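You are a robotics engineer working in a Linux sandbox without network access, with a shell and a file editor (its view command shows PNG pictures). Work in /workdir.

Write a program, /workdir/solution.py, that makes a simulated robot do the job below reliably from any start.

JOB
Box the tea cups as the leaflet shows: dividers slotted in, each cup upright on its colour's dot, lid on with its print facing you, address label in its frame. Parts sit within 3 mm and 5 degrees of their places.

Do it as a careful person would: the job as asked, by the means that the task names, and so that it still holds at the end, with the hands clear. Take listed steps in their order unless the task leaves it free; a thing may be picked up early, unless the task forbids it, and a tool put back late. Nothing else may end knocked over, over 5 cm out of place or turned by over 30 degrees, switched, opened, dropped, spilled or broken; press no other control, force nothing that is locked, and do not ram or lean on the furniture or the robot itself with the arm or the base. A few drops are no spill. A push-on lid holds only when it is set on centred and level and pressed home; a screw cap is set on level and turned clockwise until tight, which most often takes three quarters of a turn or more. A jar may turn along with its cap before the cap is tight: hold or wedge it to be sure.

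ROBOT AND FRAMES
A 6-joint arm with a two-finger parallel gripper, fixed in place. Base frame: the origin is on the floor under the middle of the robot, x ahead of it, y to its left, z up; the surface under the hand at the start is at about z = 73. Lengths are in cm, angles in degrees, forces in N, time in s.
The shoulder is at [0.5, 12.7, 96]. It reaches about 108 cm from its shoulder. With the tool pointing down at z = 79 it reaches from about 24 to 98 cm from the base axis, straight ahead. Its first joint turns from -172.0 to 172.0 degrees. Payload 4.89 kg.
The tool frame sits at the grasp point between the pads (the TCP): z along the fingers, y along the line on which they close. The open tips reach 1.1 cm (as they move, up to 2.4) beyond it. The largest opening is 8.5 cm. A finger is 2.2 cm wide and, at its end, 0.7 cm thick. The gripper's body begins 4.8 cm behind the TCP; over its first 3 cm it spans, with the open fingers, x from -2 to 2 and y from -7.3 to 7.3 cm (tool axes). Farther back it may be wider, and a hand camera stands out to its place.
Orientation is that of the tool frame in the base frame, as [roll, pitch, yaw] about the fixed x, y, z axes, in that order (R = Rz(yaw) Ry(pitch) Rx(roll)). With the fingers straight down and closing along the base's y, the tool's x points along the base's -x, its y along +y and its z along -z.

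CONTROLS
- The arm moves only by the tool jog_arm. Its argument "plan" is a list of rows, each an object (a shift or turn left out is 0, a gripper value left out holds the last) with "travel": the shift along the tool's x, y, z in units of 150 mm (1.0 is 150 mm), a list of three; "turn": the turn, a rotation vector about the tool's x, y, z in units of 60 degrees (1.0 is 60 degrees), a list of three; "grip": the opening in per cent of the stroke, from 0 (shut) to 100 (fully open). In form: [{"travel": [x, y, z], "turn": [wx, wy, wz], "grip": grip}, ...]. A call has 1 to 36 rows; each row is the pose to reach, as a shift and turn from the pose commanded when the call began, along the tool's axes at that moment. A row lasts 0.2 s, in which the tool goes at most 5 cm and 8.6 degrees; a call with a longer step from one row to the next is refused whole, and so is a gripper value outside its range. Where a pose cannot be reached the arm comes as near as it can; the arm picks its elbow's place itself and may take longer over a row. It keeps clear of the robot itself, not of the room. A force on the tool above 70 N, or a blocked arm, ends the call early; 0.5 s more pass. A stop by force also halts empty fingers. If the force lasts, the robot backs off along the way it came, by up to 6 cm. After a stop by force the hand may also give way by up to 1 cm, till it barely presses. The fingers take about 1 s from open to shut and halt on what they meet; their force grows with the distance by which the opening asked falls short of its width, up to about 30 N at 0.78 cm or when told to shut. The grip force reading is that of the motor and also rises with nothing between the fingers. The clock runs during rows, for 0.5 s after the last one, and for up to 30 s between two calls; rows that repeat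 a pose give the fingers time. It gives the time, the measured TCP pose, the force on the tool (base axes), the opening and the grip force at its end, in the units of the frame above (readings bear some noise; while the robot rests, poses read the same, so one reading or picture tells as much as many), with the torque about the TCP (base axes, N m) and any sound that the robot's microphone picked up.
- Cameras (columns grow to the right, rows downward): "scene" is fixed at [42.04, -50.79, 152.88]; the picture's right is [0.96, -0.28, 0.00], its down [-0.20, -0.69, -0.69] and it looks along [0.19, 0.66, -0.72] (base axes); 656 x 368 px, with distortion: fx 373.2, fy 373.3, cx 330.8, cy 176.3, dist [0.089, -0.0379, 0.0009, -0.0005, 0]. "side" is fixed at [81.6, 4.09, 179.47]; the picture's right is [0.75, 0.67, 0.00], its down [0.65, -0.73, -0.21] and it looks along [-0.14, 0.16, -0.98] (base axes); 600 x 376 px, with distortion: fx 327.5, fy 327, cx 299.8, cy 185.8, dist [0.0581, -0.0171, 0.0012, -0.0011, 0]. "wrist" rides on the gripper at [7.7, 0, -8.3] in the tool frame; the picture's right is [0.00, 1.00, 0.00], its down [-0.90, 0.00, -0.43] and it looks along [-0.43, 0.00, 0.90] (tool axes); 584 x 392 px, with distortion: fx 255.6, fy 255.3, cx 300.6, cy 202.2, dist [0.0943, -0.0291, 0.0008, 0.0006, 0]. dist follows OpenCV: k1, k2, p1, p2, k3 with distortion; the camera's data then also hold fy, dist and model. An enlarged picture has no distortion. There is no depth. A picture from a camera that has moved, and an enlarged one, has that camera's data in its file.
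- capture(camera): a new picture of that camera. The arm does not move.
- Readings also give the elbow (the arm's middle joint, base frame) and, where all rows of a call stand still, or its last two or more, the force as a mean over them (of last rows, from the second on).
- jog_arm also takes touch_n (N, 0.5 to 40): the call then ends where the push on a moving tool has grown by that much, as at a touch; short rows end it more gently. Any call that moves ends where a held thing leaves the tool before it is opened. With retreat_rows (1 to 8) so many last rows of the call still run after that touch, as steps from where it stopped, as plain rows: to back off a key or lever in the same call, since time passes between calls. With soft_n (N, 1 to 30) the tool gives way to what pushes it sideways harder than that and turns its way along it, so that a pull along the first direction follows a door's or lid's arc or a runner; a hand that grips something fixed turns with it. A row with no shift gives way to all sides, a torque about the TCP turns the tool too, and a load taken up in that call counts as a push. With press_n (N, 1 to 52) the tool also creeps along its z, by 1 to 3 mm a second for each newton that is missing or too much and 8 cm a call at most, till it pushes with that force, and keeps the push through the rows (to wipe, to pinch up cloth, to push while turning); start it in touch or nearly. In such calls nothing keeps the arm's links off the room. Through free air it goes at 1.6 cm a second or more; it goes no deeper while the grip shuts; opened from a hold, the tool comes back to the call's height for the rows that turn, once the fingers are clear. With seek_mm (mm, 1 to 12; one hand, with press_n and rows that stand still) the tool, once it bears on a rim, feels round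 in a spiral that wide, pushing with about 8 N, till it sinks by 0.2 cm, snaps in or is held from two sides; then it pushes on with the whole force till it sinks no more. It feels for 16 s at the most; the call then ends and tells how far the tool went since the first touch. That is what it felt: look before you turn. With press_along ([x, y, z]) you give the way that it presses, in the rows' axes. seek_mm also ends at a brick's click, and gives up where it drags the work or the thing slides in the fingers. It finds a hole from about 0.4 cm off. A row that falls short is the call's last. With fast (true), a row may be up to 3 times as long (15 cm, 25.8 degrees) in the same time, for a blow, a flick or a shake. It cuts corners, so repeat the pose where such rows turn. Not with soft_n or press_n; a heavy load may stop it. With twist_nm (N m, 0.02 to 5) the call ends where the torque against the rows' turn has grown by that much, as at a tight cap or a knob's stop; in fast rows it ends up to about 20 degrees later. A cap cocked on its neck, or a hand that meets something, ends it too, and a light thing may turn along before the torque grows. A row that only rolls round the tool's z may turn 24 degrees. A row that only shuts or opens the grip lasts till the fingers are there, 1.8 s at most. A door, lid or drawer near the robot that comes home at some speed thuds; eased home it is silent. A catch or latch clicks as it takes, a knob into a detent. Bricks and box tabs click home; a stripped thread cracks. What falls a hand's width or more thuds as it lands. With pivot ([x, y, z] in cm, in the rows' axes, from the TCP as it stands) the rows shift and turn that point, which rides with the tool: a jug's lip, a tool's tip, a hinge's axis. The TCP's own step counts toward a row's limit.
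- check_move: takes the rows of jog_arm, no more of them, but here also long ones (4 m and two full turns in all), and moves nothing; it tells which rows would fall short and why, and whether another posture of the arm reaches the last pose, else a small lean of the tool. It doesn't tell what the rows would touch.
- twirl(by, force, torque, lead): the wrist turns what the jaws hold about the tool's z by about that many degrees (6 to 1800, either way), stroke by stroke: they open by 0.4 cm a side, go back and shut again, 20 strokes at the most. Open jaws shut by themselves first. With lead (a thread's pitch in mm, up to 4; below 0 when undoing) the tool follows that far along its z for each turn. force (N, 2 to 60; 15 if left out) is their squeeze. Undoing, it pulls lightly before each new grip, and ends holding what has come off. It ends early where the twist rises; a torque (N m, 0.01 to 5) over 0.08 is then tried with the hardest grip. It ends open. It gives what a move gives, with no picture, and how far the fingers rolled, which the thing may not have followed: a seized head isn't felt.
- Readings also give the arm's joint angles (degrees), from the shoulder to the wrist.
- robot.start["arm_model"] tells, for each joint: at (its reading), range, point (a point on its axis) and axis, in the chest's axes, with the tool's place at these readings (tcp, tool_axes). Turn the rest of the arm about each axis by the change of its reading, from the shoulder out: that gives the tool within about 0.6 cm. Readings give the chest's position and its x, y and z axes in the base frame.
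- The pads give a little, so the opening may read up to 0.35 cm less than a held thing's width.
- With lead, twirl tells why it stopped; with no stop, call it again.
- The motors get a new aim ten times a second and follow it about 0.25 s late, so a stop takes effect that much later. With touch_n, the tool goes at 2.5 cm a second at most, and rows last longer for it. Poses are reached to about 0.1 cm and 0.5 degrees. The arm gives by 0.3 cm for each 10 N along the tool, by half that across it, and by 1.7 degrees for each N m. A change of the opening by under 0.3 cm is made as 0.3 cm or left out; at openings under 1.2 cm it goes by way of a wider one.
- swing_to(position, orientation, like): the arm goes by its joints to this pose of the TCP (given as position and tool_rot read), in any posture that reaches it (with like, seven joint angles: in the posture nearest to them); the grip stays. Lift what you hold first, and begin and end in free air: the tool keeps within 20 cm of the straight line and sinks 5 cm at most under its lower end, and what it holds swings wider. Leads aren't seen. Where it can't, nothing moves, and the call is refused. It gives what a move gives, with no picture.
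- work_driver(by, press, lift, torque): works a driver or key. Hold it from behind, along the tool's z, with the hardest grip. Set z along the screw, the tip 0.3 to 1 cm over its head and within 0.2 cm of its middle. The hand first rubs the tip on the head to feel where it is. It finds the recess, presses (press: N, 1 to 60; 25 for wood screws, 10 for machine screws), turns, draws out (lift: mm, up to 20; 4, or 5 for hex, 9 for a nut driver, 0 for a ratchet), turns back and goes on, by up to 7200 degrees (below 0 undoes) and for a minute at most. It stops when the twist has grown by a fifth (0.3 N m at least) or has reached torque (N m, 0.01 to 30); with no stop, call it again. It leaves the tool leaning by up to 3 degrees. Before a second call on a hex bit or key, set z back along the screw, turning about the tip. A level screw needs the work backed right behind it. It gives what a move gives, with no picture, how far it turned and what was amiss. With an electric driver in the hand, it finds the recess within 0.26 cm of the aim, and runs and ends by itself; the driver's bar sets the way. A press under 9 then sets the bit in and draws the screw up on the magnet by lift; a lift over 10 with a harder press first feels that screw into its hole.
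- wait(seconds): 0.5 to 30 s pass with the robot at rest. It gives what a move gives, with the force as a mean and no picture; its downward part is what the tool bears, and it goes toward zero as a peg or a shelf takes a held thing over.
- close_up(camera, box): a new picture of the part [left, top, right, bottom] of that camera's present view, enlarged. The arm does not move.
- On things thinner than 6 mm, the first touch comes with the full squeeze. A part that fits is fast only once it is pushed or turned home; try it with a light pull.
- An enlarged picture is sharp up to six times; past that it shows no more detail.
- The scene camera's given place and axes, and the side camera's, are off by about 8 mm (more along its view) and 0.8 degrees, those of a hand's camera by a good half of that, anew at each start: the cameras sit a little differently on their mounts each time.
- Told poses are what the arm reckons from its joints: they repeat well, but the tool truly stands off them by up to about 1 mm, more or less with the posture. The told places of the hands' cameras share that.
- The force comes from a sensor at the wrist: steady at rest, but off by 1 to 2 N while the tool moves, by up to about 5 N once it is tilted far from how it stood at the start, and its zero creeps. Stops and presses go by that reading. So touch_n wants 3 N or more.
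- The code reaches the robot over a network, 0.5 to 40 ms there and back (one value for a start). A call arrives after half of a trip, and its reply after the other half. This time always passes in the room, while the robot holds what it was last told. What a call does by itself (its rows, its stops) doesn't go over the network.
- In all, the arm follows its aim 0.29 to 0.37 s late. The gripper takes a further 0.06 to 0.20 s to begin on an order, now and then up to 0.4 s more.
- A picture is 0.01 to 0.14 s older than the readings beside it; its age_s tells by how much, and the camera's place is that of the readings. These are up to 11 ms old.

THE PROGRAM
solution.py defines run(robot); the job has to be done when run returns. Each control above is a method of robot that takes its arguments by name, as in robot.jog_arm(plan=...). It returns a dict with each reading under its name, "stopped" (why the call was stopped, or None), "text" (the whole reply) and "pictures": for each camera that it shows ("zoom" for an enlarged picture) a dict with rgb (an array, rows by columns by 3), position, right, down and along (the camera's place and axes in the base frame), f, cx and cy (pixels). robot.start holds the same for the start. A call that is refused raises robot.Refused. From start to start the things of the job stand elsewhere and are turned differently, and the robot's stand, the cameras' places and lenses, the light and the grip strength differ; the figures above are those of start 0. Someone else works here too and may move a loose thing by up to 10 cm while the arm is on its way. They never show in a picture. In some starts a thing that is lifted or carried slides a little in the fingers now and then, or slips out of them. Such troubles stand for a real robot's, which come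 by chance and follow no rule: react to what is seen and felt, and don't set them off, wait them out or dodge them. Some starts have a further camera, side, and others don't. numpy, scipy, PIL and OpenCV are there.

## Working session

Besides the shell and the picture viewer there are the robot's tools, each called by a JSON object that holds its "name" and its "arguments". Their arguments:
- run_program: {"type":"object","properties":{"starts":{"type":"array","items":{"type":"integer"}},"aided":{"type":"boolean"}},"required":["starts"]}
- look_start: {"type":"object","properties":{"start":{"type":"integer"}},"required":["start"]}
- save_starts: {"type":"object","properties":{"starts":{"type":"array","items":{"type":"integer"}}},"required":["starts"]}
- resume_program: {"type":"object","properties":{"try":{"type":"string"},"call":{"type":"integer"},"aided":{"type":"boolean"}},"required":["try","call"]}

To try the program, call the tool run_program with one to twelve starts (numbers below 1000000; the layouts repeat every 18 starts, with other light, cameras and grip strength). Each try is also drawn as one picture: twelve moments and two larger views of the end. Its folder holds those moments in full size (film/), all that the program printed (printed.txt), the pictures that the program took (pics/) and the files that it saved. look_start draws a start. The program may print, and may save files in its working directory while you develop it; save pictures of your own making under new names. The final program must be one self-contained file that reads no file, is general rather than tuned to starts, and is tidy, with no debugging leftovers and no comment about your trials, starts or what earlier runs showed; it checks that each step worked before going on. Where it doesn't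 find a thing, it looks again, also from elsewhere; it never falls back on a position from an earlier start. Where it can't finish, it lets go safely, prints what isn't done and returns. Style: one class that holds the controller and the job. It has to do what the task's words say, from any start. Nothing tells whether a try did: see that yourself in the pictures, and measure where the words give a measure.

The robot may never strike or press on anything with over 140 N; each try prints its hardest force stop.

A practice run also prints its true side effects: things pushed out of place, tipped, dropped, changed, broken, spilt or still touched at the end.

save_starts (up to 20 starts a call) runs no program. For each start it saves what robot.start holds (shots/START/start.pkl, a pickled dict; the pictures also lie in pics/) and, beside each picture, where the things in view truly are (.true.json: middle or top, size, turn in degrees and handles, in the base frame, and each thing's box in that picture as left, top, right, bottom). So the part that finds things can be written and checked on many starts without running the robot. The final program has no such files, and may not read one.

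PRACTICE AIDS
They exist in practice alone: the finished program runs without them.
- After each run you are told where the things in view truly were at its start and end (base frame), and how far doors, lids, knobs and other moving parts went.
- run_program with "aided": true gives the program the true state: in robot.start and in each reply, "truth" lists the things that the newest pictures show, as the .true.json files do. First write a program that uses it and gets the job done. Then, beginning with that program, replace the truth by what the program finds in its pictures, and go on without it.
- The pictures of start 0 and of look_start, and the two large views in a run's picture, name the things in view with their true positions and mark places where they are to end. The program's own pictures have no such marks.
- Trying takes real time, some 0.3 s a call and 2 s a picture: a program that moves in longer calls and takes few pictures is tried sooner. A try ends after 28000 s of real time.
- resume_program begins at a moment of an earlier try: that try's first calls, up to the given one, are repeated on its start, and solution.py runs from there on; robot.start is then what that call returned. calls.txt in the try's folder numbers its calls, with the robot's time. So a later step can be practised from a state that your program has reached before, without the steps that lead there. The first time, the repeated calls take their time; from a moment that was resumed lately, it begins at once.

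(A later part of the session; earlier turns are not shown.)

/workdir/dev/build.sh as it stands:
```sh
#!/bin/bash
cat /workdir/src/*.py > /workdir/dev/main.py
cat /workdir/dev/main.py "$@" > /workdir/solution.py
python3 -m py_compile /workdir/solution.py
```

```bash
cd /workdir; cat src/20_ctrl.py
```

```text
class Trouble(Exception):
    """A step did not work."""


class CupBoxer:
    """The arm's controller and the packing job."""

    def __init__(self, robot):
        self.robot = robot
        self.reading = robot.start
        self.aim, self.aim_axes = self.pose()
        self.mount = np.zeros(6)
        self.balance = np.ones(3)
        self.table = TABLE_ABOUT
        self.box = self.box_axes = self.box_yaw = self.dot_colours = None
        self.lid = self.leaflet = self.ground = self.load = None
        self.cups, self.dividers, self.racks, self.labels = [], [], [], []
        self.measure_arm(robot.start)

    # ---------------------------------------------------------------- the arm

    def measure_arm(self, start):
        """Link lengths from the arm's model."""
        model = start["arm_model"]
        points, axes = np.array(model["point"]), np.array(model["axis"])
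        side = axes[1]

        def in_plane(vector):
            return np.linalg.norm(vector - side * (vector @ side))

        wrist = points[5] + axes[5] * ((points[6] - points[5]) @ axes[5])
        self.arm = SimpleNamespace(
            shoulder=np.array(start["chest position"]) + points[0],
            length=in_plane(points[3] - points[1]) + in_plane(points[4] - points[3]),
            offset=(wrist - points[0]) @ side,
            link=np.linalg.norm(wrist - points[5]),
            tool=np.linalg.norm(np.array(model["tcp"]) - wrist))

    def posture(self, place, axes):
        """How the arm stands for a pose: the reach left over, the last joint's angle and the wrist's joints."""
        arm = self.arm
        wrist = place - axes[:, 2] * arm.tool
        out = wrist - arm.shoulder
        side = turn(Z, heading(out) - np.degrees(np.arcsin(min(1.0, arm.offset / flat(out))))) @ Y
        link = np.cross(axes[:, 2], side)
        link /= np.linalg.norm(link)
        bend = wrist - link * arm.link
        forearm = bend - side * arm.offset
        roll = np.degrees(np.arctan2(axes[:, 1] @ link, -axes[:, 0] @ link))
        return SimpleNamespace(spare=arm.length - np.linalg.norm(forearm - arm.shoulder), roll=roll,
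                               joints=np.array([wrist, bend, (bend + forearm) / 2, forearm]))

    def reaches(self, place, axes, spare=0.3):
        posture = self.posture(place, axes)
        return posture.spare > spare and abs(posture.roll) < ROLL_LIMIT

    def within_reach(self, place, axes, spare=1.0):
        """The place, drawn toward the robot as far as the arm needs."""
        place = np.array(place, float)
        inward = at_height(self.arm.shoulder - place, 0)
        inward /= np.linalg.norm(inward)
        for _ in range(200):
            if self.posture(place, axes).spare > spare:
                break
            place += inward * 0.25
        return place

    def pose(self):
        return (np.array(self.reading["position"], float),
                Rotation.from_euler("xyz", self.reading["tool_rot"], degrees=True).as_matrix())

    def follow(self, poses, opening=None, free=True, **options):
        """Run through the poses, one to a row. Returns why the arm stopped early, or None."""
        while poses:
            rows = []
            for place, axes in poses[:36]:
                rotation = turn_vector(self.aim_axes.T @ axes)
                if np.linalg.norm(rotation) > 140:
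                    break
                rows.append({"travel": (self.aim_axes.T @ (place - self.aim) / 15).tolist(),
                             "turn": (rotation / 60).tolist()})
            if opening is not None:
                rows[0]["grip"] = float(np.clip(100 * opening / STROKE, 0, 100))
            self.reading = self.robot.jog_arm(plan=rows, **options)
            self.aim, self.aim_axes = poses[len(rows) - 1]
            poses = poses[len(rows):]
            place, axes = self.pose()
            twist = turn_vector(axes @ self.aim_axes.T)
            miss = max(np.linalg.norm(place - self.aim) / 0.25, np.linalg.norm(twist) / 0.7)
            stop = self.reading["stopped"] or (free and miss > 3 and "the arm fell short")
            if stop or free:
                # The rows count from the robot's own aim, so the aim kept here is eased toward the readings.
                trust = 1.0 if stop or miss > 1 else 0.2
                self.aim = self.aim + trust * (place - self.aim)
                self.aim_axes = turn(twist, trust) @ self.aim_axes
            self.check_load()
            if stop:
                return stop
        return None

    def holds(self, width):
        return width - min(0.45, width / 2) < self.reading["opening"] < width + 0.3 and self.reading["finger_force"] > 5

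    def check_load(self):
        """Raise a trouble if the thing that should be in the jaws is gone."""
        if self.load and not self.holds(self.load.width):
            load, self.load = self.load, None
            self.set_jaws(0)
            if not self.holds(load.width):
                raise Trouble(f"{load.name} slipped out of the fingers")
            self.load = load

    def line(self, start, start_axes, place, axes, step):
        """Poses along a straight line; the tool rolls the way round that its last joint allows."""
        swing = turn_vector(rotation_onto(start_axes[:, 2], axes[:, 2]))
        roll = turn_vector((turn(swing, 1) @ start_axes).T @ axes)[2]
        joint_roll = self.posture(place, axes).roll - self.posture(start, start_axes).roll
        roll = joint_roll + wrap(roll - joint_roll)
        count = int(np.ceil(max(np.linalg.norm(place - start) / step,
                                np.hypot(roll, np.linalg.norm(swing)) / min(8.0, 3 * step + 2), 1)))
        return [(start + (place - start) * t, turn(swing, t) @ start_axes @ turn(Z, roll * t))
                for t in np.arange(1, count + 1) / count]

    def move(self, place, axes=None, opening=None, step=CARRY_STEP):
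        """Go straight through free air."""
        poses = self.line(self.aim, self.aim_axes, place, self.aim_axes if axes is None else axes, step)
        self.go(poses, opening)

    def go(self, poses, opening=None):
        stop = self.follow(poses + poses[-1:], opening)
        if stop:
            raise Trouble(f"a move ended early: {stop}")

    def home_in(self, place, axes):
        """Go to a pose nearby and take out what the arm is left off by."""
        for _ in range(3):
            self.move(place, axes, step=0.5)
            at, turned = self.pose()
            if np.linalg.norm(at - place) < 0.05 and np.linalg.norm(turn_vector(turned.T @ axes)) < 0.16:
                break
            self.aim, self.aim_axes = at, turned

    def travel(self, place, axes, height, opening=None):
        """Rise to this height over the table, cross over in front of the leaflet and come down to the pose."""
        start = at_height(self.aim, max(self.table + height, self.aim[2]))
        end = at_height(place, max(self.table + height, place[2]))
        corners = [(start, self.aim_axes), (end, axes), (place, axes)]
        if self.leaflet and (flat(end - start) > 6 or np.linalg.norm(turn_vector(axes.T @ self.aim_axes)) > 10):
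            corners[1:1] = [(self.before_leaflet(*corner), corner[1]) for corner in corners[:2]]
        poses = [(self.aim, self.aim_axes)]
        for corner in corners:
            if np.linalg.norm(corner[0] - poses[-1][0]) > 0.01 or not np.allclose(corner[1], poses[-1][1]):
                poses += self.line(*poses[-1], *corner, CARRY_STEP if self.load else FREE_STEP)
        self.go([(self.within_reach(p, a, 0.1), a) for p, a in poses[1:] or poses], opening)

    def before_leaflet(self, place, axes):
        """The place, drawn toward the robot till the hand can turn there without meeting the leaflet's plane."""
        points = np.array([place - Z * 7, place, place - axes[:, 2] * 8.5, *self.posture(place, axes).joints])
        gaps = self.over_leaflet(points) - [2.5, 6, 11, 8, 8, 8, 8]
        return place + X * min(0.0, gaps.min()) / np.sin(np.radians(LEAFLET_LEAN))

    def over_leaflet(self, points):
        return (points - self.leaflet.place) @ turn(Z, self.leaflet.yaw) @ turn(Y, -LEAFLET_LEAN) @ Z

    def lower(self, place, force=4, step=0.4):
        """Go to the place until the tool touches. Returns how far above it the tool ends."""
        self.follow(self.line(self.aim, self.aim_axes, place, self.aim_axes, step), touch_n=force, free=False)
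        return self.pose()[0][2] - place[2]

    def set_jaws(self, opening):
        self.follow([(self.aim, self.aim_axes)] * 3, opening, free=False)

    def grip(self, place, width, name, askew=0.0):
        """Come down to the place and close the jaws on a thing of this width.

        A thing that may sit askew, and so much wider, is raised a little so that the pads can square it up.
        """
        if self.lower(place, force=5, step=0.5) > 0.3:
            raise Trouble(f"the fingers met something above {name}")
        opening = self.reading["opening"]
        self.set_jaws(0)
        if askew and width - 0.45 < self.reading["opening"] < width + askew:
            self.aim = self.pose()[0]
            self.move(self.aim + Z, step=0.2)
        if not self.holds(width):
            self.lower(place)
            self.set_jaws(opening)
            raise Trouble(f"the jaws missed {name}")
        self.load = SimpleNamespace(name=name, width=width, place=place, axes=self.aim_axes)

    def release(self, play=1.3):
        """Open the jaws by the play and rise clear of what they held."""
        self.load = None
        self.set_jaws(self.reading["opening"] + play)
        self.move(self.within_reach(self.aim + Z * 4.5, self.aim_axes, 0.1), step=1.5)

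    def slide_in(self, place, axes, enough, step=0.3, after_miss=None):
        """Lower the held part from just over its place till it is within enough of it, nudging it past rims."""
        for x, y, twist in NUDGES:
            goal = place + self.box_axes @ [x, y, 0]
            self.home_in(at_height(goal, self.aim[2]), turn(Z, twist) @ axes)
            left = self.lower(goal - Z * 0.15, step=step) - 0.15
            if left < enough:
                return
            self.move(self.aim + Z * 0.8, step=0.4)
            if after_miss:
                after_miss(left)
        raise Trouble(f"{self.load.name} does not go into its place")

    def feel_in(self, place):
        """Lower the held part to its place; where it meets a rim, let the arm feel round for the way in."""
        for _ in range(4):
            if self.lower(place - Z * 0.3, step=0.3) < 1.3:
                return
            self.follow([(self.aim, self.aim_axes)] * 3, free=False, press_n=10, seek_mm=4)
            self.aim, self.aim_axes = self.pose()
        raise Trouble(f"{self.load.name} does not go into its place")

    def push_down(self, top, force):
        """Push with the shut fingertips on a surface that belongs at top. Returns how far above that it ends."""
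        place = top + Z * tip_reach(0)
        self.travel(place + Z * 3.2, facing(self.box_yaw + 45), place[2] + 3.2 - self.table, 0)
        return self.lower(place - Z * 0.8, force, 0.3) - 0.8

    def stand_clear(self):
        """Put a held thing back where it was taken, let go and rise."""
        with suppress(Trouble):
            if self.load:
                self.travel(self.load.place + Z * 4, self.load.axes, self.aim[2] - self.table + 7)
                self.slide_in(self.load.place, self.load.axes, 1.0)
        with suppress(Trouble):
            if self.load:
                self.release()
            self.move(self.within_reach(at_height(self.aim, max(self.aim[2], self.table + 16)), self.aim_axes, 0.1))

    # ---------------------------------------------------------------- the cameras

    def look(self):
        picture = self.robot.capture(camera="wrist")["pictures"]["wrist"]
        view = make_view(picture, self.mount, self.reading["opening"])
        view.rgb /= self.balance
        return view

    def viewpoint(self, target, distance, yaw=0.0, pitch=0.0, above=0.0):
        """The pose from which the wrist camera has the target at this distance, so many degrees above its middle."""
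        axes = facing(yaw, pitch)
        sight = axes @ turn(Y, above - CAMERA_TILT) @ Z
        return target - sight * distance - axes @ CAMERA_AT, axes

    def look_at(self, target, distance, yaw=0.0, pitch=0.0, above=0.0):
        """Look from that viewpoint, or from the nearest one that is in reach and clear, with the jaws open."""
        for pitch in np.arange(pitch, -46, -5):
            place, axes = self.viewpoint(target, distance, yaw, pitch, above)
            if flat(self.within_reach(place, axes) - place) < 0.1 * distance:
                break
        place = self.within_reach(place, axes)
        while self.leaflet and self.room(place, axes, STROKE) < 1.5:
            place = self.within_reach(place + Z - X / 2, axes)
        self.travel(place, axes, 18, STROKE)
        return self.look()

    # ---------------------------------------------------------------- the box

    def in_box(self, point):
        return self.box + np.asarray(point, float) @ self.box_axes.T

    def box_guesses(self):
        """Places where a picture shows something like the dots, the clearest first; then from further viewpoints."""
        views = [make_view(picture) for picture in self.robot.start["pictures"].values()]
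        for y in (None, 10, -25, 40, -50):
            if y is not None:
                self.travel(np.array([60, y, self.table + 45]), facing(), 35, STROKE)
                views = [self.look()]
            guesses = [find_dot_grid(view, [72, 0], (40, 70)) for view in views]
            for score, centre, yaw in sorted(guesses, key=lambda guess: -guess[0]):
                if score > 5.5:
                    yield centre, yaw

    def find_box(self):
        for centre, yaw in self.box_guesses():
            place, axes = self.viewpoint(centre, 38, 0, 12)
            self.travel(self.within_reach(place, axes), axes, 30, STROKE)
            score, centre, yaw = find_dot_grid(self.look(), centre, 25)
            if score > 6 and self.calibrate(centre, yaw):
                return
        raise Trouble("the box was not found")

    def calibrate(self, centre, yaw):
        """Fit the box's pose and the wrist camera's mounting to the dots, seen from several sides."""
        views = [self.look_at(centre, distance, side, pitch, 4) for side, pitch, distance in (
            (45, 15, 28), (90, 22, 33), (90, -8, 31), (0, 12, 25), (-45, 15, 28), (-90, 22, 33), (-90, -8, 31))]
        views += [self.look_at(centre + Y * y, 30, 0, 16, 4) for y in (-15, 15)]
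        guesses = [find_dot_grid(view, centre, 16) for view in views]
        dots = [middle + CELLS @ turn(Z, turned).T for _, middle, turned in guesses]
        state = np.concatenate([np.zeros(6), centre, [0, 0, yaw]])

        def layout(state):
            for view in views:
                remount(view, state[:6])
            return state[6:9] + CELLS @ turn(state[9:], 1).T

        for reach in (0.6, 0.3):
            seen = [(view, cell, find_dot(view, dot, reach)) for view, guess in zip(views, dots)
                    for cell, dot in enumerate(guess)]
            seen = [(view, cell, project(view, dot)) for view, cell, dot in seen if dot is not None]
            if len(seen) < 25:
                return False

            def misfit(state):
                model = layout(state)
                return np.concatenate([project(view, model[cell]) - pixel for view, cell, pixel in seen]
                                      + [0.2 * state[:6], 0.3 * state[9:11]])

            fit = least_squares(misfit, state, loss="cauchy" if reach < 0.5 else "soft_l1", f_scale=0.4)
            state = fit.x
            dots = [layout(state)] * len(views)
        if len({cell for _, cell, _ in seen}) < len(CELLS) or np.median(np.abs(fit.fun)) > 0.5:
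            return False
        self.mount, self.box, self.box_yaw, self.box_axes = state[:6], state[6:9], state[11], turn(Z, state[11])
        self.table = self.box[2] - FLOOR
        pixels = np.concatenate([view.rgb[::4, ::4].reshape(-1, 3) for view in views]) + 1
        self.balance = self.balance * np.median(pixels / pixels.mean(1, keepdims=True), axis=0)
        self.dot_colours = [self.dot_colour([view for view, c, _ in seen if c == cell], dots[0][cell])
                            for cell in range(len(CELLS))]
        return True

    @staticmethod
    def dot_colour(views, dot):
        """The dot's colour, taken against the floor round it."""
        points = dot + circle(16)[None] * np.array([0.5, 0.9, 1.8])[:, None, None]
        colours = [sample(view, points) for view in views]
        return colour_name(np.array([200 * rgb[:2] / np.median(rgb[2] + 1, axis=0) for rgb in colours]))
```

```bash
cd /workdir; head -c 28000 src/30_job.py
```

```text
    # ---------------------------------------------------------------- the table

    def on_table(self, point):
        """A place given along the box's axes from its middle, with its height over the table."""
        return self.in_box(point) - Z * FLOOR

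    def beyond_box(self, points):
        local = (np.asarray(points) - self.box) @ self.box_axes
        return outside(local[..., 0], local[..., 1], BOX_HALF)

    def survey(self, wide=False):
        """Look over the table round the box and note where the parts are."""
        xs, ys = ((-22, -3, 16), np.linspace(-40, 40, 5)) if wide else ((-14, 10), np.linspace(-30, 30, 4))
        views = [self.look_at(self.on_table([x, y, 5]), 44 if wide else 38, 0, 8, 8)
                 for row, x in enumerate(xs) for y in ys[::(-1) ** row]]
        half = np.array([40, 56] if wide else [31, 46])
        self.cups = self.upright_cups(views, self.on_table([-2, 0, 0]), half)
        self.dividers = self.standing_dividers(views)
        self.lid = self.lid_in(views, self.on_table([-2, 0, 0]), half + 4)
        self.labels = [label for label in find_labels(views, self.on_table([-4, 0, LABEL_HEIGHT]), half - 2)[:3]
                       if label.score > 0.8]
        if self.leaflet is None:
            leaflet = find_leaflet(views, self.on_table([17, 0, 0.5]), (11, 50))
            self.leaflet = leaflet if leaflet.score > 0.4 else None
        self.note_fallen_cups(views, self.on_table([-2, 0, 0]), half)

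    def note_fixtures(self):
        """The racks under the dividers, and the stretch of table that the box and the cups show to be there."""
        self.racks = list(self.dividers)
        places = (np.array([self.box] + [thing.place for thing in self.cups + self.dividers]) - self.box) @ self.box_axes
        self.ground = places.min(0) + 2, places.max(0) - 2

    def clearance(self, points, but=None):
        """For each point, about how far it is from the nearest thing on the table."""
        blocks = [(self.on_table([0, 0, WALL]), self.box_yaw, BOX_HALF + 0.8)]
        blocks += [(at_height(rack.place, self.table + RACK_HEIGHT), rack.yaw, (0.2 * rack.length + 2, 1.2))
                   for rack in self.racks]
        if self.lid:
            blocks += [(self.lid.place, self.lid.yaw, LID_HALF),
                       (self.lid.place + Z * HANDLE_HEIGHT, self.lid.yaw, HANDLE_HALF)]
        blocks += [(label.place, label.yaw, LABEL_HALF + 1) for label in self.labels[:1]]
        gaps = []
        for top, yaw, half in blocks:
            local = (points - top) @ turn(Z, yaw)
            gaps.append(np.maximum(outside(local[..., 0], local[..., 1], half), local[..., 2]))
        for cup in self.cups:
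            if cup is not but:
                offset = points - cup_middle(cup)
                gaps.append(outside(offset @ cup.axis, np.linalg.norm(np.cross(offset, cup.axis), axis=-1),
                                    (CUP_HEIGHT / 2, CUP_RADIUS)))
        if self.leaflet:
            beside = np.abs((points - self.leaflet.place) @ turn(Z, self.leaflet.yaw) @ Y) - LEAFLET_WIDTH / 2
            gaps.append(np.maximum(beside, self.over_leaflet(points)) - 0.4)
        return np.min(gaps, axis=0)

    def room(self, place, axes, opening, but=None):
        """The least gap round the hand and wrist on the way straight down to a pose."""
        rises = np.arange(0, 10, 3)[:, None, None] * Z
        hand, joints = place + hand_points(opening) @ axes.T, self.posture(place, axes).joints
        return min(min(self.clearance(points + rises, but).min(), points[:, 2].min() - self.table) - radius
                   for points, radius in ((hand, 0.0), (joints, 6.5)))

    def room_to_work(self, place, axes, opening, but=None):
        """The same gap, if the arm reaches the pose and can lift from it."""
        reached = self.reaches(place, axes) and self.reaches(place + Z * 4.5, axes, 0.1)
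        return self.room(place, axes, opening, but) if reached else -np.inf

    # ---------------------------------------------------------------- the dividers

    def standing_dividers(self, views):
        """The dividers that stand beside the box; the long one's rack is not taken for a short one."""
        def candidates(length, least):
            return [divider for divider in find_dividers(views, self.on_table([-4, 0, RACK_TOP]), (26, 42), length)
                    if divider.score > least and self.beyond_box(divider.place) > 0]

        found = candidates(LONG, 0.55)[:1]
        long_racks = [rack for rack in found + self.racks if rack.length == LONG]
        for divider in candidates(SHORT, 0.45):
            if (all(flat(divider.place - rack.place) > LONG / 2 for rack in long_racks)
                    and all(flat(divider.place - other.place) > 2 for other in found)):
                found.append(divider)
        return found

    def slot_divider(self, length, top, yaw):
        """Fetch a divider and slide it into the grooves; its top edge is to end at top, along the yaw."""
        divider = next((divider for divider in self.dividers if divider.length == length), None)
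        if divider is None:
            raise Trouble("no divider was found")
        self.dividers = [other for other in self.dividers if other is not divider]
        grip = np.array([0.0 if length == LONG else 2.2, 0.0, 1.7 - tip_reach(DIVIDER_THICKNESS)])
        sides = [side for side in wrap(divider.yaw + np.array([0, 180]))
                 if abs(self.posture(divider.place, facing(side)).roll) < ROLL_LIMIT - 8]
        divider.yaw = max(sides, key=lambda side: self.posture(divider.place + facing(side) @ grip, facing(side)).spare
                          - 0.01 * abs(side - yaw))
        divider = measure_divider(self.look_at(divider.place, 13 + 0.44 * length, divider.yaw, 8, -3), divider)
        if divider is None:
            raise Trouble("a divider is not where it was seen")
        axes = facing(divider.yaw)
        place = divider.place + axes @ grip
        self.travel(place + Z * 3, axes, 12, 1.8)
        self.grip(place, DIVIDER_THICKNESS, "a divider")
        axes = facing(yaw)
        place = top + axes @ grip
        self.travel(place + Z * (DIVIDER_HEIGHT + 1.5), axes, 13.5)
        if length == LONG:
            enough, step, wall = 0.9, 0.3, self.box_axes @ X * (0.35 - BOX_HALF[0])
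        else:
            enough, step = DIVIDER_HEIGHT / 2 + 0.05, 0.15
            wall = at_height(self.in_box(Y * (0.35 - BOX_HALF[1])) - top, 0)
        self.slide_in(place, axes, enough, step, partial(self.level_divider, place + Z * DIVIDER_HEIGHT, axes, wall))
        self.release()

    def level_divider(self, over, axes, wall, left):
        """A divider that did not stop at the rim's height has tilted in the fingers: press it level on a wall."""
        if abs(left - DIVIDER_HEIGHT + 0.2) > 0.3:
            self.travel(over + wall + Z * 3.2, axes, over[2] + 3.2 - self.table)
            self.lower(over + wall - Z * 0.6, 10, 0.2)
            self.travel(over + Z, axes, over[2] + 1 - self.table)

    def divider_is_home(self, length, top, yaw):
        """Push on both halves of the divider and feel whether its top edge is level with the walls."""
        return all(-0.35 < self.push_down(top + turn(Z, yaw) @ X * side * 0.28 * length, 8) < 0.1 for side in (1, -1))

    # ---------------------------------------------------------------- the cups

    def upright_cups(self, views, centre, half):
        """The cups that stand on the table round the centre, and in the box."""
        cups = [cup for cup in find_cups(views, at_height(centre, self.table + CUP_HEIGHT), half)
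                if self.beyond_box(cup.place) > 0]
        if self.beyond_box(centre) < np.min(half):
            cups += [cup for cup in find_cups(views, self.in_box(Z * CUP_HEIGHT), BOX_HALF + 3)
                     if self.beyond_box(cup.place) < 0 and cup.share > 0.5]
        return cups

    def note_fallen_cups(self, views, centre, half):
        """While cups are missing from the list, add those that lie on their sides on the table or on the box."""
        for rise, half in ((0, half), (WALL, BOX_HALF + 4), (FLOOR + CUP_HEIGHT, BOX_HALF + 4)):
            if len(self.cups) < len(CELLS):
                for place, yaw, _ in find_fallen_cups(views, centre + Z * (rise + CUP_RADIUS), half):
                    if len(self.cups) < len(CELLS) and self.clearance(place - Z * 0.5) > 1.2:
                        self.cups += filter(None, [fit_fallen_cup(views, place, yaw)])

    def measure_fallen_cup(self, cup):
        """The lying cup, seen closely from three sides."""
        middle = cup_middle(cup)
        views = [self.look_at(middle, 24, yaw, 10, 10) for yaw in (-50, 0, 50)]
        self.cups = [other for other in self.cups if other is not cup]
        seen = fit_fallen_cup(views, middle, heading(cup.axis))
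        if not seen or seen.colour != cup.colour:
            raise Trouble(f"a fallen {cup.colour} cup is not where it was seen")
        self.cups.append(seen)
        return seen

    def cup_near(self, place, distance):
        return min((cup for cup in self.cups if flat(cup.place - place) < distance), default=None,
                   key=lambda cup: flat(cup.place - place))

    def note_cups(self, view, near):
        """Bring the list of cups up to date with a picture; returns the cup that stands near a place, if any."""
        found = [cup for cup in self.upright_cups([view], near, 13)
                 if flat(cup.place - near) < 2.4 or not self.cup_near(cup.place, 2.4)]
        self.cups = found + [cup for cup in self.cups if flat(cup.place - near) > 2.4]
        return self.cup_near(near, 2.4)

    @staticmethod
    def cup_grip(cup, axes):
        """Where the TCP goes to take the cup."""
        depth = 0.9 + 1.1 * np.linalg.norm(np.cross(axes[:, 2], cup.axis))
        return cup.place - cup.axis * depth - axes[:, 2] * (tip_reach(2 * CUP_RADIUS) - 1.0)

    def cup_play(self, cup):
        """How much wider than the cup the jaws are to stand round it."""
        return 0.75 if self.beyond_box(cup.place) < 0 else 1.8

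    def plan_cup_grip(self, cup):
        """The tool axes, as nearly along the cup as may be, that reach it with room round the hand."""
        def cost(axes):
            slant = angle_between(-axes[:, 2], cup.axis)
            return (slant > 2) + slant / 45 + 4 * abs(axes[2, 1]) + abs(abs(heading(-axes[:, 0])) - 45) / 400

        if upright(cup):
            yaws, leans = np.arange(-175, 180, 5), (0, 12, -12, 24, -24)
        else:
            yaws, leans = heading(cup.axis) + np.array([0, 180]), range(-24, 25, 4)
        best = (-2.0, None)
        for axes in sorted((facing(*angles) for angles in product(yaws, range(-65, 66, 5), leans)), key=cost):
            if 7.5 - cost(axes) < best[0]:
                break
            room = self.room_to_work(self.cup_grip(cup, axes), axes, 2 * CUP_RADIUS + self.cup_play(cup), cup)
            best = max(best, (12 * min(room, 0.5) + min(room, 1.5) - cost(axes), axes), key=lambda pair: pair[0])
        if best[1] is None:
            raise Trouble(f"there is no room to take a {cup.colour} cup")
        return best[1]

    def take_cup(self, cup):
        """Grip the cup, with fresh looks at it on the way. Returns the cup as it sits between the pads."""
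        standing, colour = upright(cup), cup.colour
        if not standing:
            cup = self.measure_fallen_cup(cup)
        axes = self.plan_cup_grip(cup)
        for rise, height in ((9, 15), (4.5, 0)):
            self.travel(self.cup_grip(cup, axes) + Z * rise, axes, height, 2 * CUP_RADIUS + self.cup_play(cup))
            if standing:
                cup = self.note_cups(self.look(), cup.place)
            if cup is None or cup.colour != colour:
                raise Trouble(f"a {colour} cup is not where it was seen")
        place = self.cup_grip(cup, axes)
        self.move(place + Z * 3.5)
        self.grip(place, 2 * CUP_RADIUS - 0.1, f"a {colour} cup", round(3 * abs(axes[2, 1]), 1))
        self.cups = [other for other in self.cups if other is not cup]
        squared = rotation_onto(cup.axis, cup.axis - axes[:, 1] * (axes[:, 1] @ cup.axis))
        pinch = axes[:, 2] * (tip_reach(2 * CUP_RADIUS) - 1.0)
        rim = self.aim + pinch + squared @ (cup.place - place - pinch)
        return SimpleNamespace(place=rim, axis=squared @ cup.axis, colour=colour)

    def put_cup(self, cup, rim, rotation):
        """Carry the held cup over, turned by the rotation, and set it down with its rim's middle at this place."""
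        place, axes = rim + rotation @ (self.aim - cup.place), rotation @ self.aim_axes
        cup = SimpleNamespace(place=rim, axis=rotation @ cup.axis, colour=cup.colour)
        height = FLOOR + 2 * CUP_HEIGHT + 1.6 + place[2] - rim[2]
        self.travel(at_height(place, self.table + height), axes, height)
        if self.lower(place - Z * 0.3, step=0.5) > 1.6:
            raise Trouble(f"a {cup.colour} cup did not go down")
        self.release(self.cup_play(cup))
        self.cups.append(cup)

    def free_spots(self, near):
        """Places on clear table where the upright hand reaches, the best first."""
        low, high = self.ground
        spots = self.on_table(level_grid(at_height((low + high) / 2, 0), (high - low)[:2] / 2, 1.5).reshape(-1, 3))
        gaps = self.clearance(spots + Z * 1.5) - CUP_RADIUS
        order = np.argsort(flat(spots - near) / 30 - np.minimum(gaps, 3.5))
        return [spots[k] for k in order if gaps[k] > 1 and self.reaches(spots[k] + Z * 7, facing(), 3)]

    def set_cup_aside(self, cup):
        """Stand the held cup on clear table; if the hand is too slanted for that, lay it with its mouth to the robot."""
        spots = self.free_spots(cup.place)[:120:3]
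        for righting, middle, yaws in (
                (rotation_onto(cup.axis, Z), CUP_HEIGHT / 2, (0, 30, -30, 60, -60, 90, -90, 135, -135, 180)),
                (turn(Z, 180 - heading(cup.axis)), CUP_RADIUS, (0, 25, -25, 50, -50))):
            best = (0.3, None, None)
            for spot, yaw in product(spots, yaws):
                rotation = turn(Z, yaw) @ righting
                rim = spot + Z * middle + rotation @ cup.axis * CUP_HEIGHT / 2
                room = self.room_to_work(rim + rotation @ (self.aim - cup.place), rotation @ self.aim_axes, STROKE - 2)
                best = max(best, (min(room, 1.5) - abs(yaw) / 500, rim, rotation), key=lambda entry: entry[0])
                if best[0] > 1.2:
                    break
            if best[1] is not None:
                self.put_cup(cup, *best[1:])
                return
        raise Trouble(f"there is no room to set a {cup.colour} cup down")

    def loose_cup(self, colour):
        """The cup of this colour to pack next."""
        packed = [self.cup_near(self.in_box(CELLS[cell]), 2) for cell, dot in enumerate(self.dot_colours) if dot == colour]
        cups = [cup for cup in self.cups if cup.colour == colour and all(cup is not other for other in packed)]
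        if not cups:
            raise Trouble(f"no {colour} cup was found")
        return min(cups, key=lambda cup: (not upright(cup), flat(cup.place - self.arm.shoulder)))

    def pack_cup(self, cell):
        """Bring a cup to the cell; one that the upright hand can't take is first set down where it can."""
        colour, rim = self.dot_colours[cell], self.in_box(CELLS[cell] + Z * CUP_HEIGHT)
        for _ in range(5):
            on_box = next((cup for cup in self.cups if not upright(cup) and self.beyond_box(cup_middle(cup)) < 1), None)
            cup = self.take_cup(on_box or self.cup_near(rim, 2) or self.loose_cup(colour))
            if cup.colour == colour and cup.axis[2] > 0.99 and self.aim_axes[2, 2] < -0.999:
                yaw = heading(-self.aim_axes[:, 0]) - self.box_yaw
                self.put_cup(cup, rim, turn(Z, np.copysign(45, yaw) - yaw))
                return
            self.set_cup_aside(cup)

    def cup_is_home(self, cell):
        """Look whether a cup of the dot's colour stands upright on it."""
        rim = self.in_box(CELLS[cell] + Z * CUP_HEIGHT)
        if np.linalg.norm(self.aim - rim - Z * 5) > 1.5:
            self.travel(rim + Z * 5, facing(self.box_yaw), 16)
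        self.set_jaws(STROKE)
        cup = self.note_cups(self.look(), rim)
        return bool(cup) and cup.colour == self.dot_colours[cell] and flat(cup.place - rim) < 0.22

    # ---------------------------------------------------------------- the lid

    def lid_in(self, views, centre, half):
        """The lid, lying on the table or on something."""
        lid = max((find_lid(views, at_height(centre, self.table + LID_HEIGHT + rise), half) for rise in (0, 1.2, 3, 5, 7.5)),
                  key=lambda lid: lid.score)
        lid.axes = turn(Z, lid.yaw)
        return lid if lid.score > 1.0 else None

    def measure_lid(self, near):
        """Look closely at the lid whose top is near this place."""
        views = [self.look_at(near, 26, 0, 12, 8)]
        self.lid = self.lid_in(views, near, 24)
        if self.lid:
            frame = self.lid.place + self.lid.axes @ X * FRAME_AT
            views += [self.look_at(frame + Y * y, 19, 0, 18, 4) for y in (-6, 6)]
            self.lid = fit_lid(views, self.lid, (1.2, 0.6, 0.3, 0.15))
        return self.lid

    def close_lid(self):
        lid = self.lid and self.measure_lid(self.lid.place)
        if not lid:
            raise Trouble("the lid was not found")
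        hold = Z * (HANDLE_HEIGHT + tip_reach(2 * HANDLE_HALF[1]) - 2.0)
        self.travel(lid.place + lid.axes @ (hold + Z * 4), lid.axes @ facing(180), lid.place[2] - self.table + 9, 4.5)
        lid = fit_lid([self.look()], lid, (0.6, 0.3, 0.15))
        if not lid:
            raise Trouble("the lid is not where it was seen")
        self.grip(lid.place + lid.axes @ hold, 2 * HANDLE_HALF[1], "the lid")
        seat, seat_axes = self.on_table([0, 0, LID_SEAT + LID_HEIGHT]), turn(Z, self.box_yaw - 90)
        place, axes = seat + hold, seat_axes @ facing(180)
        self.travel(place + Z * 8.2, axes, max(place[2] + 8.2, self.aim[2] + 3) - self.table)
        at, turned = self.pose()
        lid = fit_lid([self.look()], SimpleNamespace(place=at - hold, axes=turned @ facing(180).T), (1.2, 0.6, 0.3, 0.15))
        if not lid:
            raise Trouble("the lid has shifted in the fingers")
        axes = axes @ turn(Y, -turn_vector(turned.T @ lid.axes @ facing(180))[1])
        place = seat + axes @ turned.T @ (at - lid.place)
        self.home_in(place + Z * 8, axes)
        if self.lower(place + Z * (WALL - LID_SEAT + 1.0)) > 0.3:
            raise Trouble("the lid does not pass the cups")
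        self.feel_in(place)
        self.lower(self.aim - Z * 1.5, 15, 0.3)
        self.release(3)
        self.lid = SimpleNamespace(place=seat, axes=seat_axes, yaw=self.box_yaw - 90)

    def lid_is_home(self):
        """Look whether the lid sits on the box the right way round, and push both its ends home."""
        seat = self.on_table([0, 0, LID_SEAT + LID_HEIGHT])
        lid = self.measure_lid(seat)
        if not lid or flat(lid.place - seat) > 0.5 or abs(wrap(lid.yaw - self.box_yaw + 90)) > 3:
            return False
        heights = [self.push_down(seat + self.box_axes @ Y * y, 12) for y in (FRAME_AT, -FRAME_AT)]
        return max(np.abs(heights)) < 0.25

    # ---------------------------------------------------------------- the label

    def holds_label(self):
        return 0.01 < self.reading["opening"] < 0.3

    def see_label(self, near, distance, yaw, pitch, thirds):
        """A picture of the place from this side, and the label in it, if the outline of these thirds is clear."""
        view = self.look_at(near, distance, yaw, pitch, 4)
        fits = (fit_label(view, guess, thirds) for guess in find_labels([view], near, 12)[:3])
        return view, next(filter(None, fits), None)

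    def measure_label(self):
        """Look closely at the label on its block, from one side after another till its outline is clear."""
        for guess, side in product(self.labels, ((0, 20), (0, 0), (60, 15), (-60, 15))):
            _, label = self.see_label(guess.place, 17, *side, (-1, 0))
            if label:
                return label
        raise Trouble("the label was not found")

    def take_label(self):
        """Pinch the end of the label that stands out over its block; the hand follows that end as it turns up."""
        label = self.measure_label()
        axes = pinching(label.yaw, 45)
        fold = label.place - turn(Z, label.yaw) @ X * LABEL_THIRD / 2

        def place(opening):
            return fold - axes[:, 2] * (tip_reach(opening) + np.sqrt(LABEL_THIRD ** 2 - opening ** 2 / 4) - LABEL_PINCH)

        self.travel(place(3.5) - axes[:, 2] * 3.5, axes, 20, 5.0)
        self.move(place(3.5), step=0.7)
        for opening in (3.5, 3.0, 2.4, 1.6):
            self.move(place(opening), opening=opening)
        self.move(place(0))
        self.set_jaws(0)
        self.move(self.aim + Z * 5)

    def frame(self):
        """The label's place on the closed box."""
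        middle = self.on_table([0, -FRAME_AT, LID_SEAT + LID_HEIGHT])
        return SimpleNamespace(place=middle, yaw=self.box_yaw - 90)

    def label_miss(self, view, label):
        """How far the label lies off the frame in a picture, along it and across, and its turn; None for no label."""
        frame = fit_level([view], rectangle(FRAME_HALF), self.frame(), (0.5, 0.25, 0.12), gold_line)
        frame = frame if frame.share > 0.4 else self.frame()
        return label and ((label.place - frame.place) @ turn(Z, frame.yaw), wrap(label.yaw - frame.yaw))

    def laid_label_miss(self):
        """The same for the label under the hand, judged by its far third."""
        view = self.look()
        return self.label_miss(view, fit_label(view, self.frame(), (1,), 1.0))

    def lay_label(self, goal):
        """Let the label down into the frame, far end first, and again till it lies right; then stand the hand up."""
        for tries_left in range(7, -1, -1):
            if not self.holds_label():
                raise Trouble("the label is not in the fingers")
            self.go(label_path(goal, LETTING_DOWN))
            miss = self.laid_label_miss()
            if not tries_left or within(miss, 0.13, 1.5):
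                break
            self.go(label_path(goal, LETTING_DOWN[::-1]))
            if miss:
                (beyond, beside, _), turned = miss
                goal.pinch = np.clip(goal.pinch - beyond, 0.2, LABEL_THIRD - 0.1)
                goal.place = goal.place - turn(Z, goal.yaw) @ Y * 0.8 * beside
                goal.yaw -= 0.7 * turned
        self.go(label_path(goal, STANDING_UP))

    def pin_label(self):
        """Set the label's fold down on the lid, loosen the jaws and slide the front fingertip down onto the label."""
        self.lower(self.aim - Z, 4, 0.1)
        self.follow([(self.aim - Z * 0.15, self.aim_axes)] * 3, LABEL_PLAY, free=False)
        self.lower(self.aim - Z * 2.4, 8, 0.2)

    def peel_label(self, goal):
        """Pinch the near third that stands between the fingers again, and lift the label off the lid."""
        goal.pinch = LABEL_PINCH
        self.move(label_path(goal, [(0, 0, STANDING_UP[-1, 2])])[0][0], step=0.2)
        self.set_jaws(0)
        self.go(label_path(goal, np.vstack([LETTING_DOWN, STANDING_UP])[::-1]))

    def leave_label(self):
        """Open the jaws bit by bit with the front fingertip resting on the label, till the near third sinks flat."""
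        def fingertip(opening):
            return self.aim_axes @ [0, -opening / 2, tip_reach(opening)]

        rest = self.aim + fingertip(LABEL_PLAY) - Z * 0.08
        for opening in np.arange(LABEL_PLAY, 3.1, 0.4):
            self.follow([(rest - fingertip(opening), self.aim_axes)] * 3, opening, free=False)
        self.move(self.aim + Z * 1.5, step=0.3)
        self.move(self.aim + Z * 4)

    def stick_label(self):
        """Lay the held label in its frame and press it on with the front fingertip; again if it shifts under that."""
        goal = self.frame()
        goal.pinch = LABEL_PINCH - 0.1
        place, axes = label_path(goal, LETTING_DOWN)[0]
        self.travel(place + Z * 0.6, axes, 22)
        for tries_left in range(5, -1, -1):
            self.lay_label(goal)
            self.pin_label()
            if not tries_left or within(self.laid_label_miss(), 0.18, 2.5):
                break
            self.peel_label(goal)
        self.leave_label()

    def label_lies_right(self):
        return within(self.label_miss(*self.see_label(self.frame().place, 16, 0, 20, (-1, 0, 1))), 0.3, 5)

    def label_is_home(self):
        """Look whether the label lies in its frame, press it on all over and look again."""
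        if not self.label_lies_right():
            return False
        for third in (-1, 0, 1):
            for side in (-1, 1):
                self.push_down(self.frame().place + self.box_axes @ [1.2 * side, third * LABEL_THIRD, 0], 10)
        return self.label_lies_right()

    # ---------------------------------------------------------------- the job

    def steps(self):
        """The leaflet's steps, each a list of parts with how the part is put in and how that is checked."""
        def part(name, put, check, *arguments, tries=TRIES):
            return SimpleNamespace(name=name, put=partial(put, *arguments), check=partial(check, *arguments),
                                   tries=tries)

        def divider(name, length, y, yaw):
            top = self.on_table([0, y, FLOOR + DIVIDER_HEIGHT])
            return part(name, self.slot_divider, self.divider_is_home, length, top, self.box_yaw + yaw)

        cups = [part(f"cup {cell + 1} ({colour})", self.pack_cup, self.cup_is_home, cell)
                for cell, colour in enumerate(self.dot_colours)]
        return [[divider("the long divider", LONG, 0, 90)],
                [divider(f"short divider {k + 1}", SHORT, y, 0) for k, y in enumerate(NOTCHES)],
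                cups[:5], cups[5:],
                [part("the lid", self.close_lid, self.lid_is_home)],
                [part("taking the label", self.take_label, self.holds_label)],
                [part("sticking the label on", self.stick_label, self.label_is_home, tries=1)]]

    def complete(self, parts):
        """Put in the parts of one step and strike them off. One that fails its check gets another turn at the end."""
        while parts:
            part = parts[0]
            trouble = Trouble(f"{part.name} did not come out right")
            try:
                part.put()
            except Trouble as raised:
                trouble = raised
                self.stand_clear()
            with suppress(Trouble):
                if part.check():
                    parts.pop(0)
                    continue
            part.tries -= 1
            if not part.tries:
                raise trouble
            parts.append(parts.pop(0))
            self.survey(wide=part.tries % 2 == 1)

    def work(self):
        steps = []
        try:
            self.find_box()
            self.survey()
            self.note_fixtures()
            steps = self.steps()
            for parts in steps:
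                self.complete(parts)
            print("Done: the cups are boxed, the lid is on and the label is in its frame.")
        except (Trouble, self.robot.Refused) as trouble:
            left = ", ".join(part.name for parts in steps for part in parts)
            print(f"Stopped: {trouble}. Not done: {left or 'the dividers, the cups, the lid, the label'}.")
        with suppress(self.robot.Refused):
            self.stand_clear()


def run(robot):
    CupBoxer(robot).work()
```

```bash
cd /workdir; tail -c +28001 src/30_job.py; echo ------; cat dev/log.py dev/full.py; echo -----; cat dev/si.py dev/ls.py
```

```text
------


# ---- debug harness
import pickle, sys, traceback
_n=[0]; _log=open('log.txt','w')
def _f(x):
    if isinstance(x,np.ndarray): return str(np.round(x,2).tolist()) if x.size<=4 else ('R%s'%np.round(Rotation.from_matrix(x).as_euler('xyz',degrees=True)).tolist() if x.shape==(3,3) else 'arr')
    if isinstance(x,(float,np.floating)): return '%.2f'%x
    if isinstance(x,SimpleNamespace): return 'view' if hasattr(x,'rgb') else '{'+' '.join(k+'='+_f(v) for k,v in vars(x).items())+'}'
    if isinstance(x,(list,tuple)): return '['+' '.join(map(_f,x))+']'
    if callable(x): return 'fn'
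    return str(x)
def L(*a): print(*a,file=_log,flush=True)
class _Counting:
    def __init__(s,r,n0=0): s.r=r; s.start=r.start; s.Refused=r.Refused; s.n=n0
    def __getattr__(s,k):
        f=getattr(s.r,k)
        def g(**kw):
            out=f(**kw); s.n+=1
            if k=='jog_arm':
                L('    #%d'%s.n,'t',out['t'],len(kw['plan']),{a:b for a,b in kw.items() if a!='plan'} or '',out['position'],out['tool_rot'],'F',out.get('mean force',out['ft_force']),'M',out['moment'],'o',out['opening'],out['finger_force'],(out['stopped'] or '')[:110],*[l for l in out['text'].split('\n') if any(w in l for w in ('sound','heard','short','thud','click'))])
            return out
        return g
def _wrap(name,save=False):
    f=getattr(CupBoxer,name)
    def g(s,*a,**k):
        L('>',name,*map(_f,a),'#%d'%s.robot.n)
        if save: pickle.dump({k:v for k,v in vars(s).items() if k not in ('robot','views')},open('state%d.pkl'%s.robot.n,'wb'))
        try: out=f(s,*a,**k)
        except Trouble as e:
            L('!!',name,e)
            if not getattr(e,'told',0): print('!!',name,'#%d'%s.robot.n,str(e)[:150]); e.told=1
            raise
        if name.endswith('is_home') and not out: print('!! not home',name,'#%d'%s.robot.n)
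        if out is not None and name not in('survey',): L('<',name,_f(out))
        if name=='survey': [L('   <',_f(x)) for x in s.cups+s.dividers+[s.lid,*s.labels,s.leaflet]]
        if name=='find_box': L('<',_f(s.box),_f(s.box_yaw),s.mount.round(2),s.balance.round(2),s.dot_colours)
        return out
    setattr(CupBoxer,name,g)
def _wrapf(name):
    f=globals()[name]
    def g(*a,**k):
        out=f(*a,**k); L('  =',name,_f(out)); return out
    globals()[name]=g
_look=CupBoxer.look
def look(s,*a,**k):
    v=_look(s,*a,**k); who=sys._getframe(1); 
    while who.f_code.co_name in ('look_at','see_label','<listcomp>','g'): who=who.f_back
    who=who.f_code.co_name; L('  look',who,'#%d'%s.robot.n)
    if who not in ('calibrate','find_box'):
        w=SimpleNamespace(**vars(v)); w.rgb=np.clip(v.rgb,0,255).astype(np.uint8); w.tool=s.pose(); n='v%03d_%s'%(s.robot.n,who)
        pickle.dump(w,open(n+'.pkl','wb'))
    return v
CupBoxer.look=look
exec(open('/workdir/dev/hooks.py').read())
_run=run
def run(robot): _run(_Counting(robot))
-----
import re,glob,sys
for f in sorted(glob.glob('/workdir/runs/%s*/log.txt'%sys.argv[1])):
    out=[];cur=None;kind=''
    for l in open(f):
        if l.startswith('> slot_divider'): kind='L' if '25.00' in l else 's'
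        if l.startswith('> close_lid'): kind='lid'
        if l.startswith('> pack_cup'): kind='cup'
        if l.startswith('> stand_clear'): kind='back'
        if l.startswith(('> slide_in','> feel_in')): cur=[]; out.append((kind,cur))
        elif l.startswith('> lower'): lev=' 10 0.20' in l
        elif l.startswith('< lower') and cur is not None: cur.append(('(%.1f)' if lev else '%.1f')%float(l.split()[2]))
        elif 'seek_mm' in l and cur is not None: cur.append('seek')
        elif l.startswith(('> ','!!')) and not l.startswith('> level'): cur=None
    print(f.split('/')[3][4:],' | '.join(k+' '+','.join(c) for k,c in out))
import re,glob,sys
for p in sys.argv[1:]:
  for f in sorted(glob.glob('/workdir/runs/%s*/log.txt'%p)):
    out=[];on=False
    for l in open(f):
        if l.startswith('> stick_label'): on=True; out.append('||')
        if not on: continue
        if l.startswith('> lay_label'): out.append('LAY'+l.split()[2])
        if l.startswith('< label_miss'): out.append(re.sub(r'[\[\] ]+',' ',l[13:].strip()).replace(', 0.0 ',' ').replace(',','').strip()+';')
        if l.startswith('  look label_lies_right'): out.append('on:')
        if l.startswith('< lower') and not any('home' in o for o in out[-1:]): out.append('low'+l.split()[2])
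        if l.startswith('> label_is_home'): out.append('home')
        if l.startswith('< label_is_home'): out.append(l.split()[2])
    s=' '.join(out); s=re.sub(r'(home.*?)((low\S+ ){6})',r'\1',s)
    print(f.split('/')[3],s[:330])
```

```bash
cd /workdir; cp -r src dev/src_071; dev/build.sh dev/log.py dev/full.py; cat dev/hooks.py
```

```text
for _k in ('slot_divider','pack_cup','close_lid','take_label','stick_label'):
    if hasattr(CupBoxer,_k): _wrap(_k,True)
for _k in ('find_box','survey','take_cup','put_cup','plan_cup_grip','set_cup_aside','lower','measure_lid','peel_label','stand_clear','note_cups','push_down','divider_is_home','cup_is_home','lid_is_home','label_is_home','slide_in','feel_in','level_divider','measure_label','measure_fallen_cup','label_miss','lay_label','leave_label'):
    if hasattr(CupBoxer,_k): _wrap(_k)
for _k in ('measure_divider','fit_level','fit_lid','fit_fallen_cup','fit_label'):
    if _k in globals(): _wrapf(_k)
```

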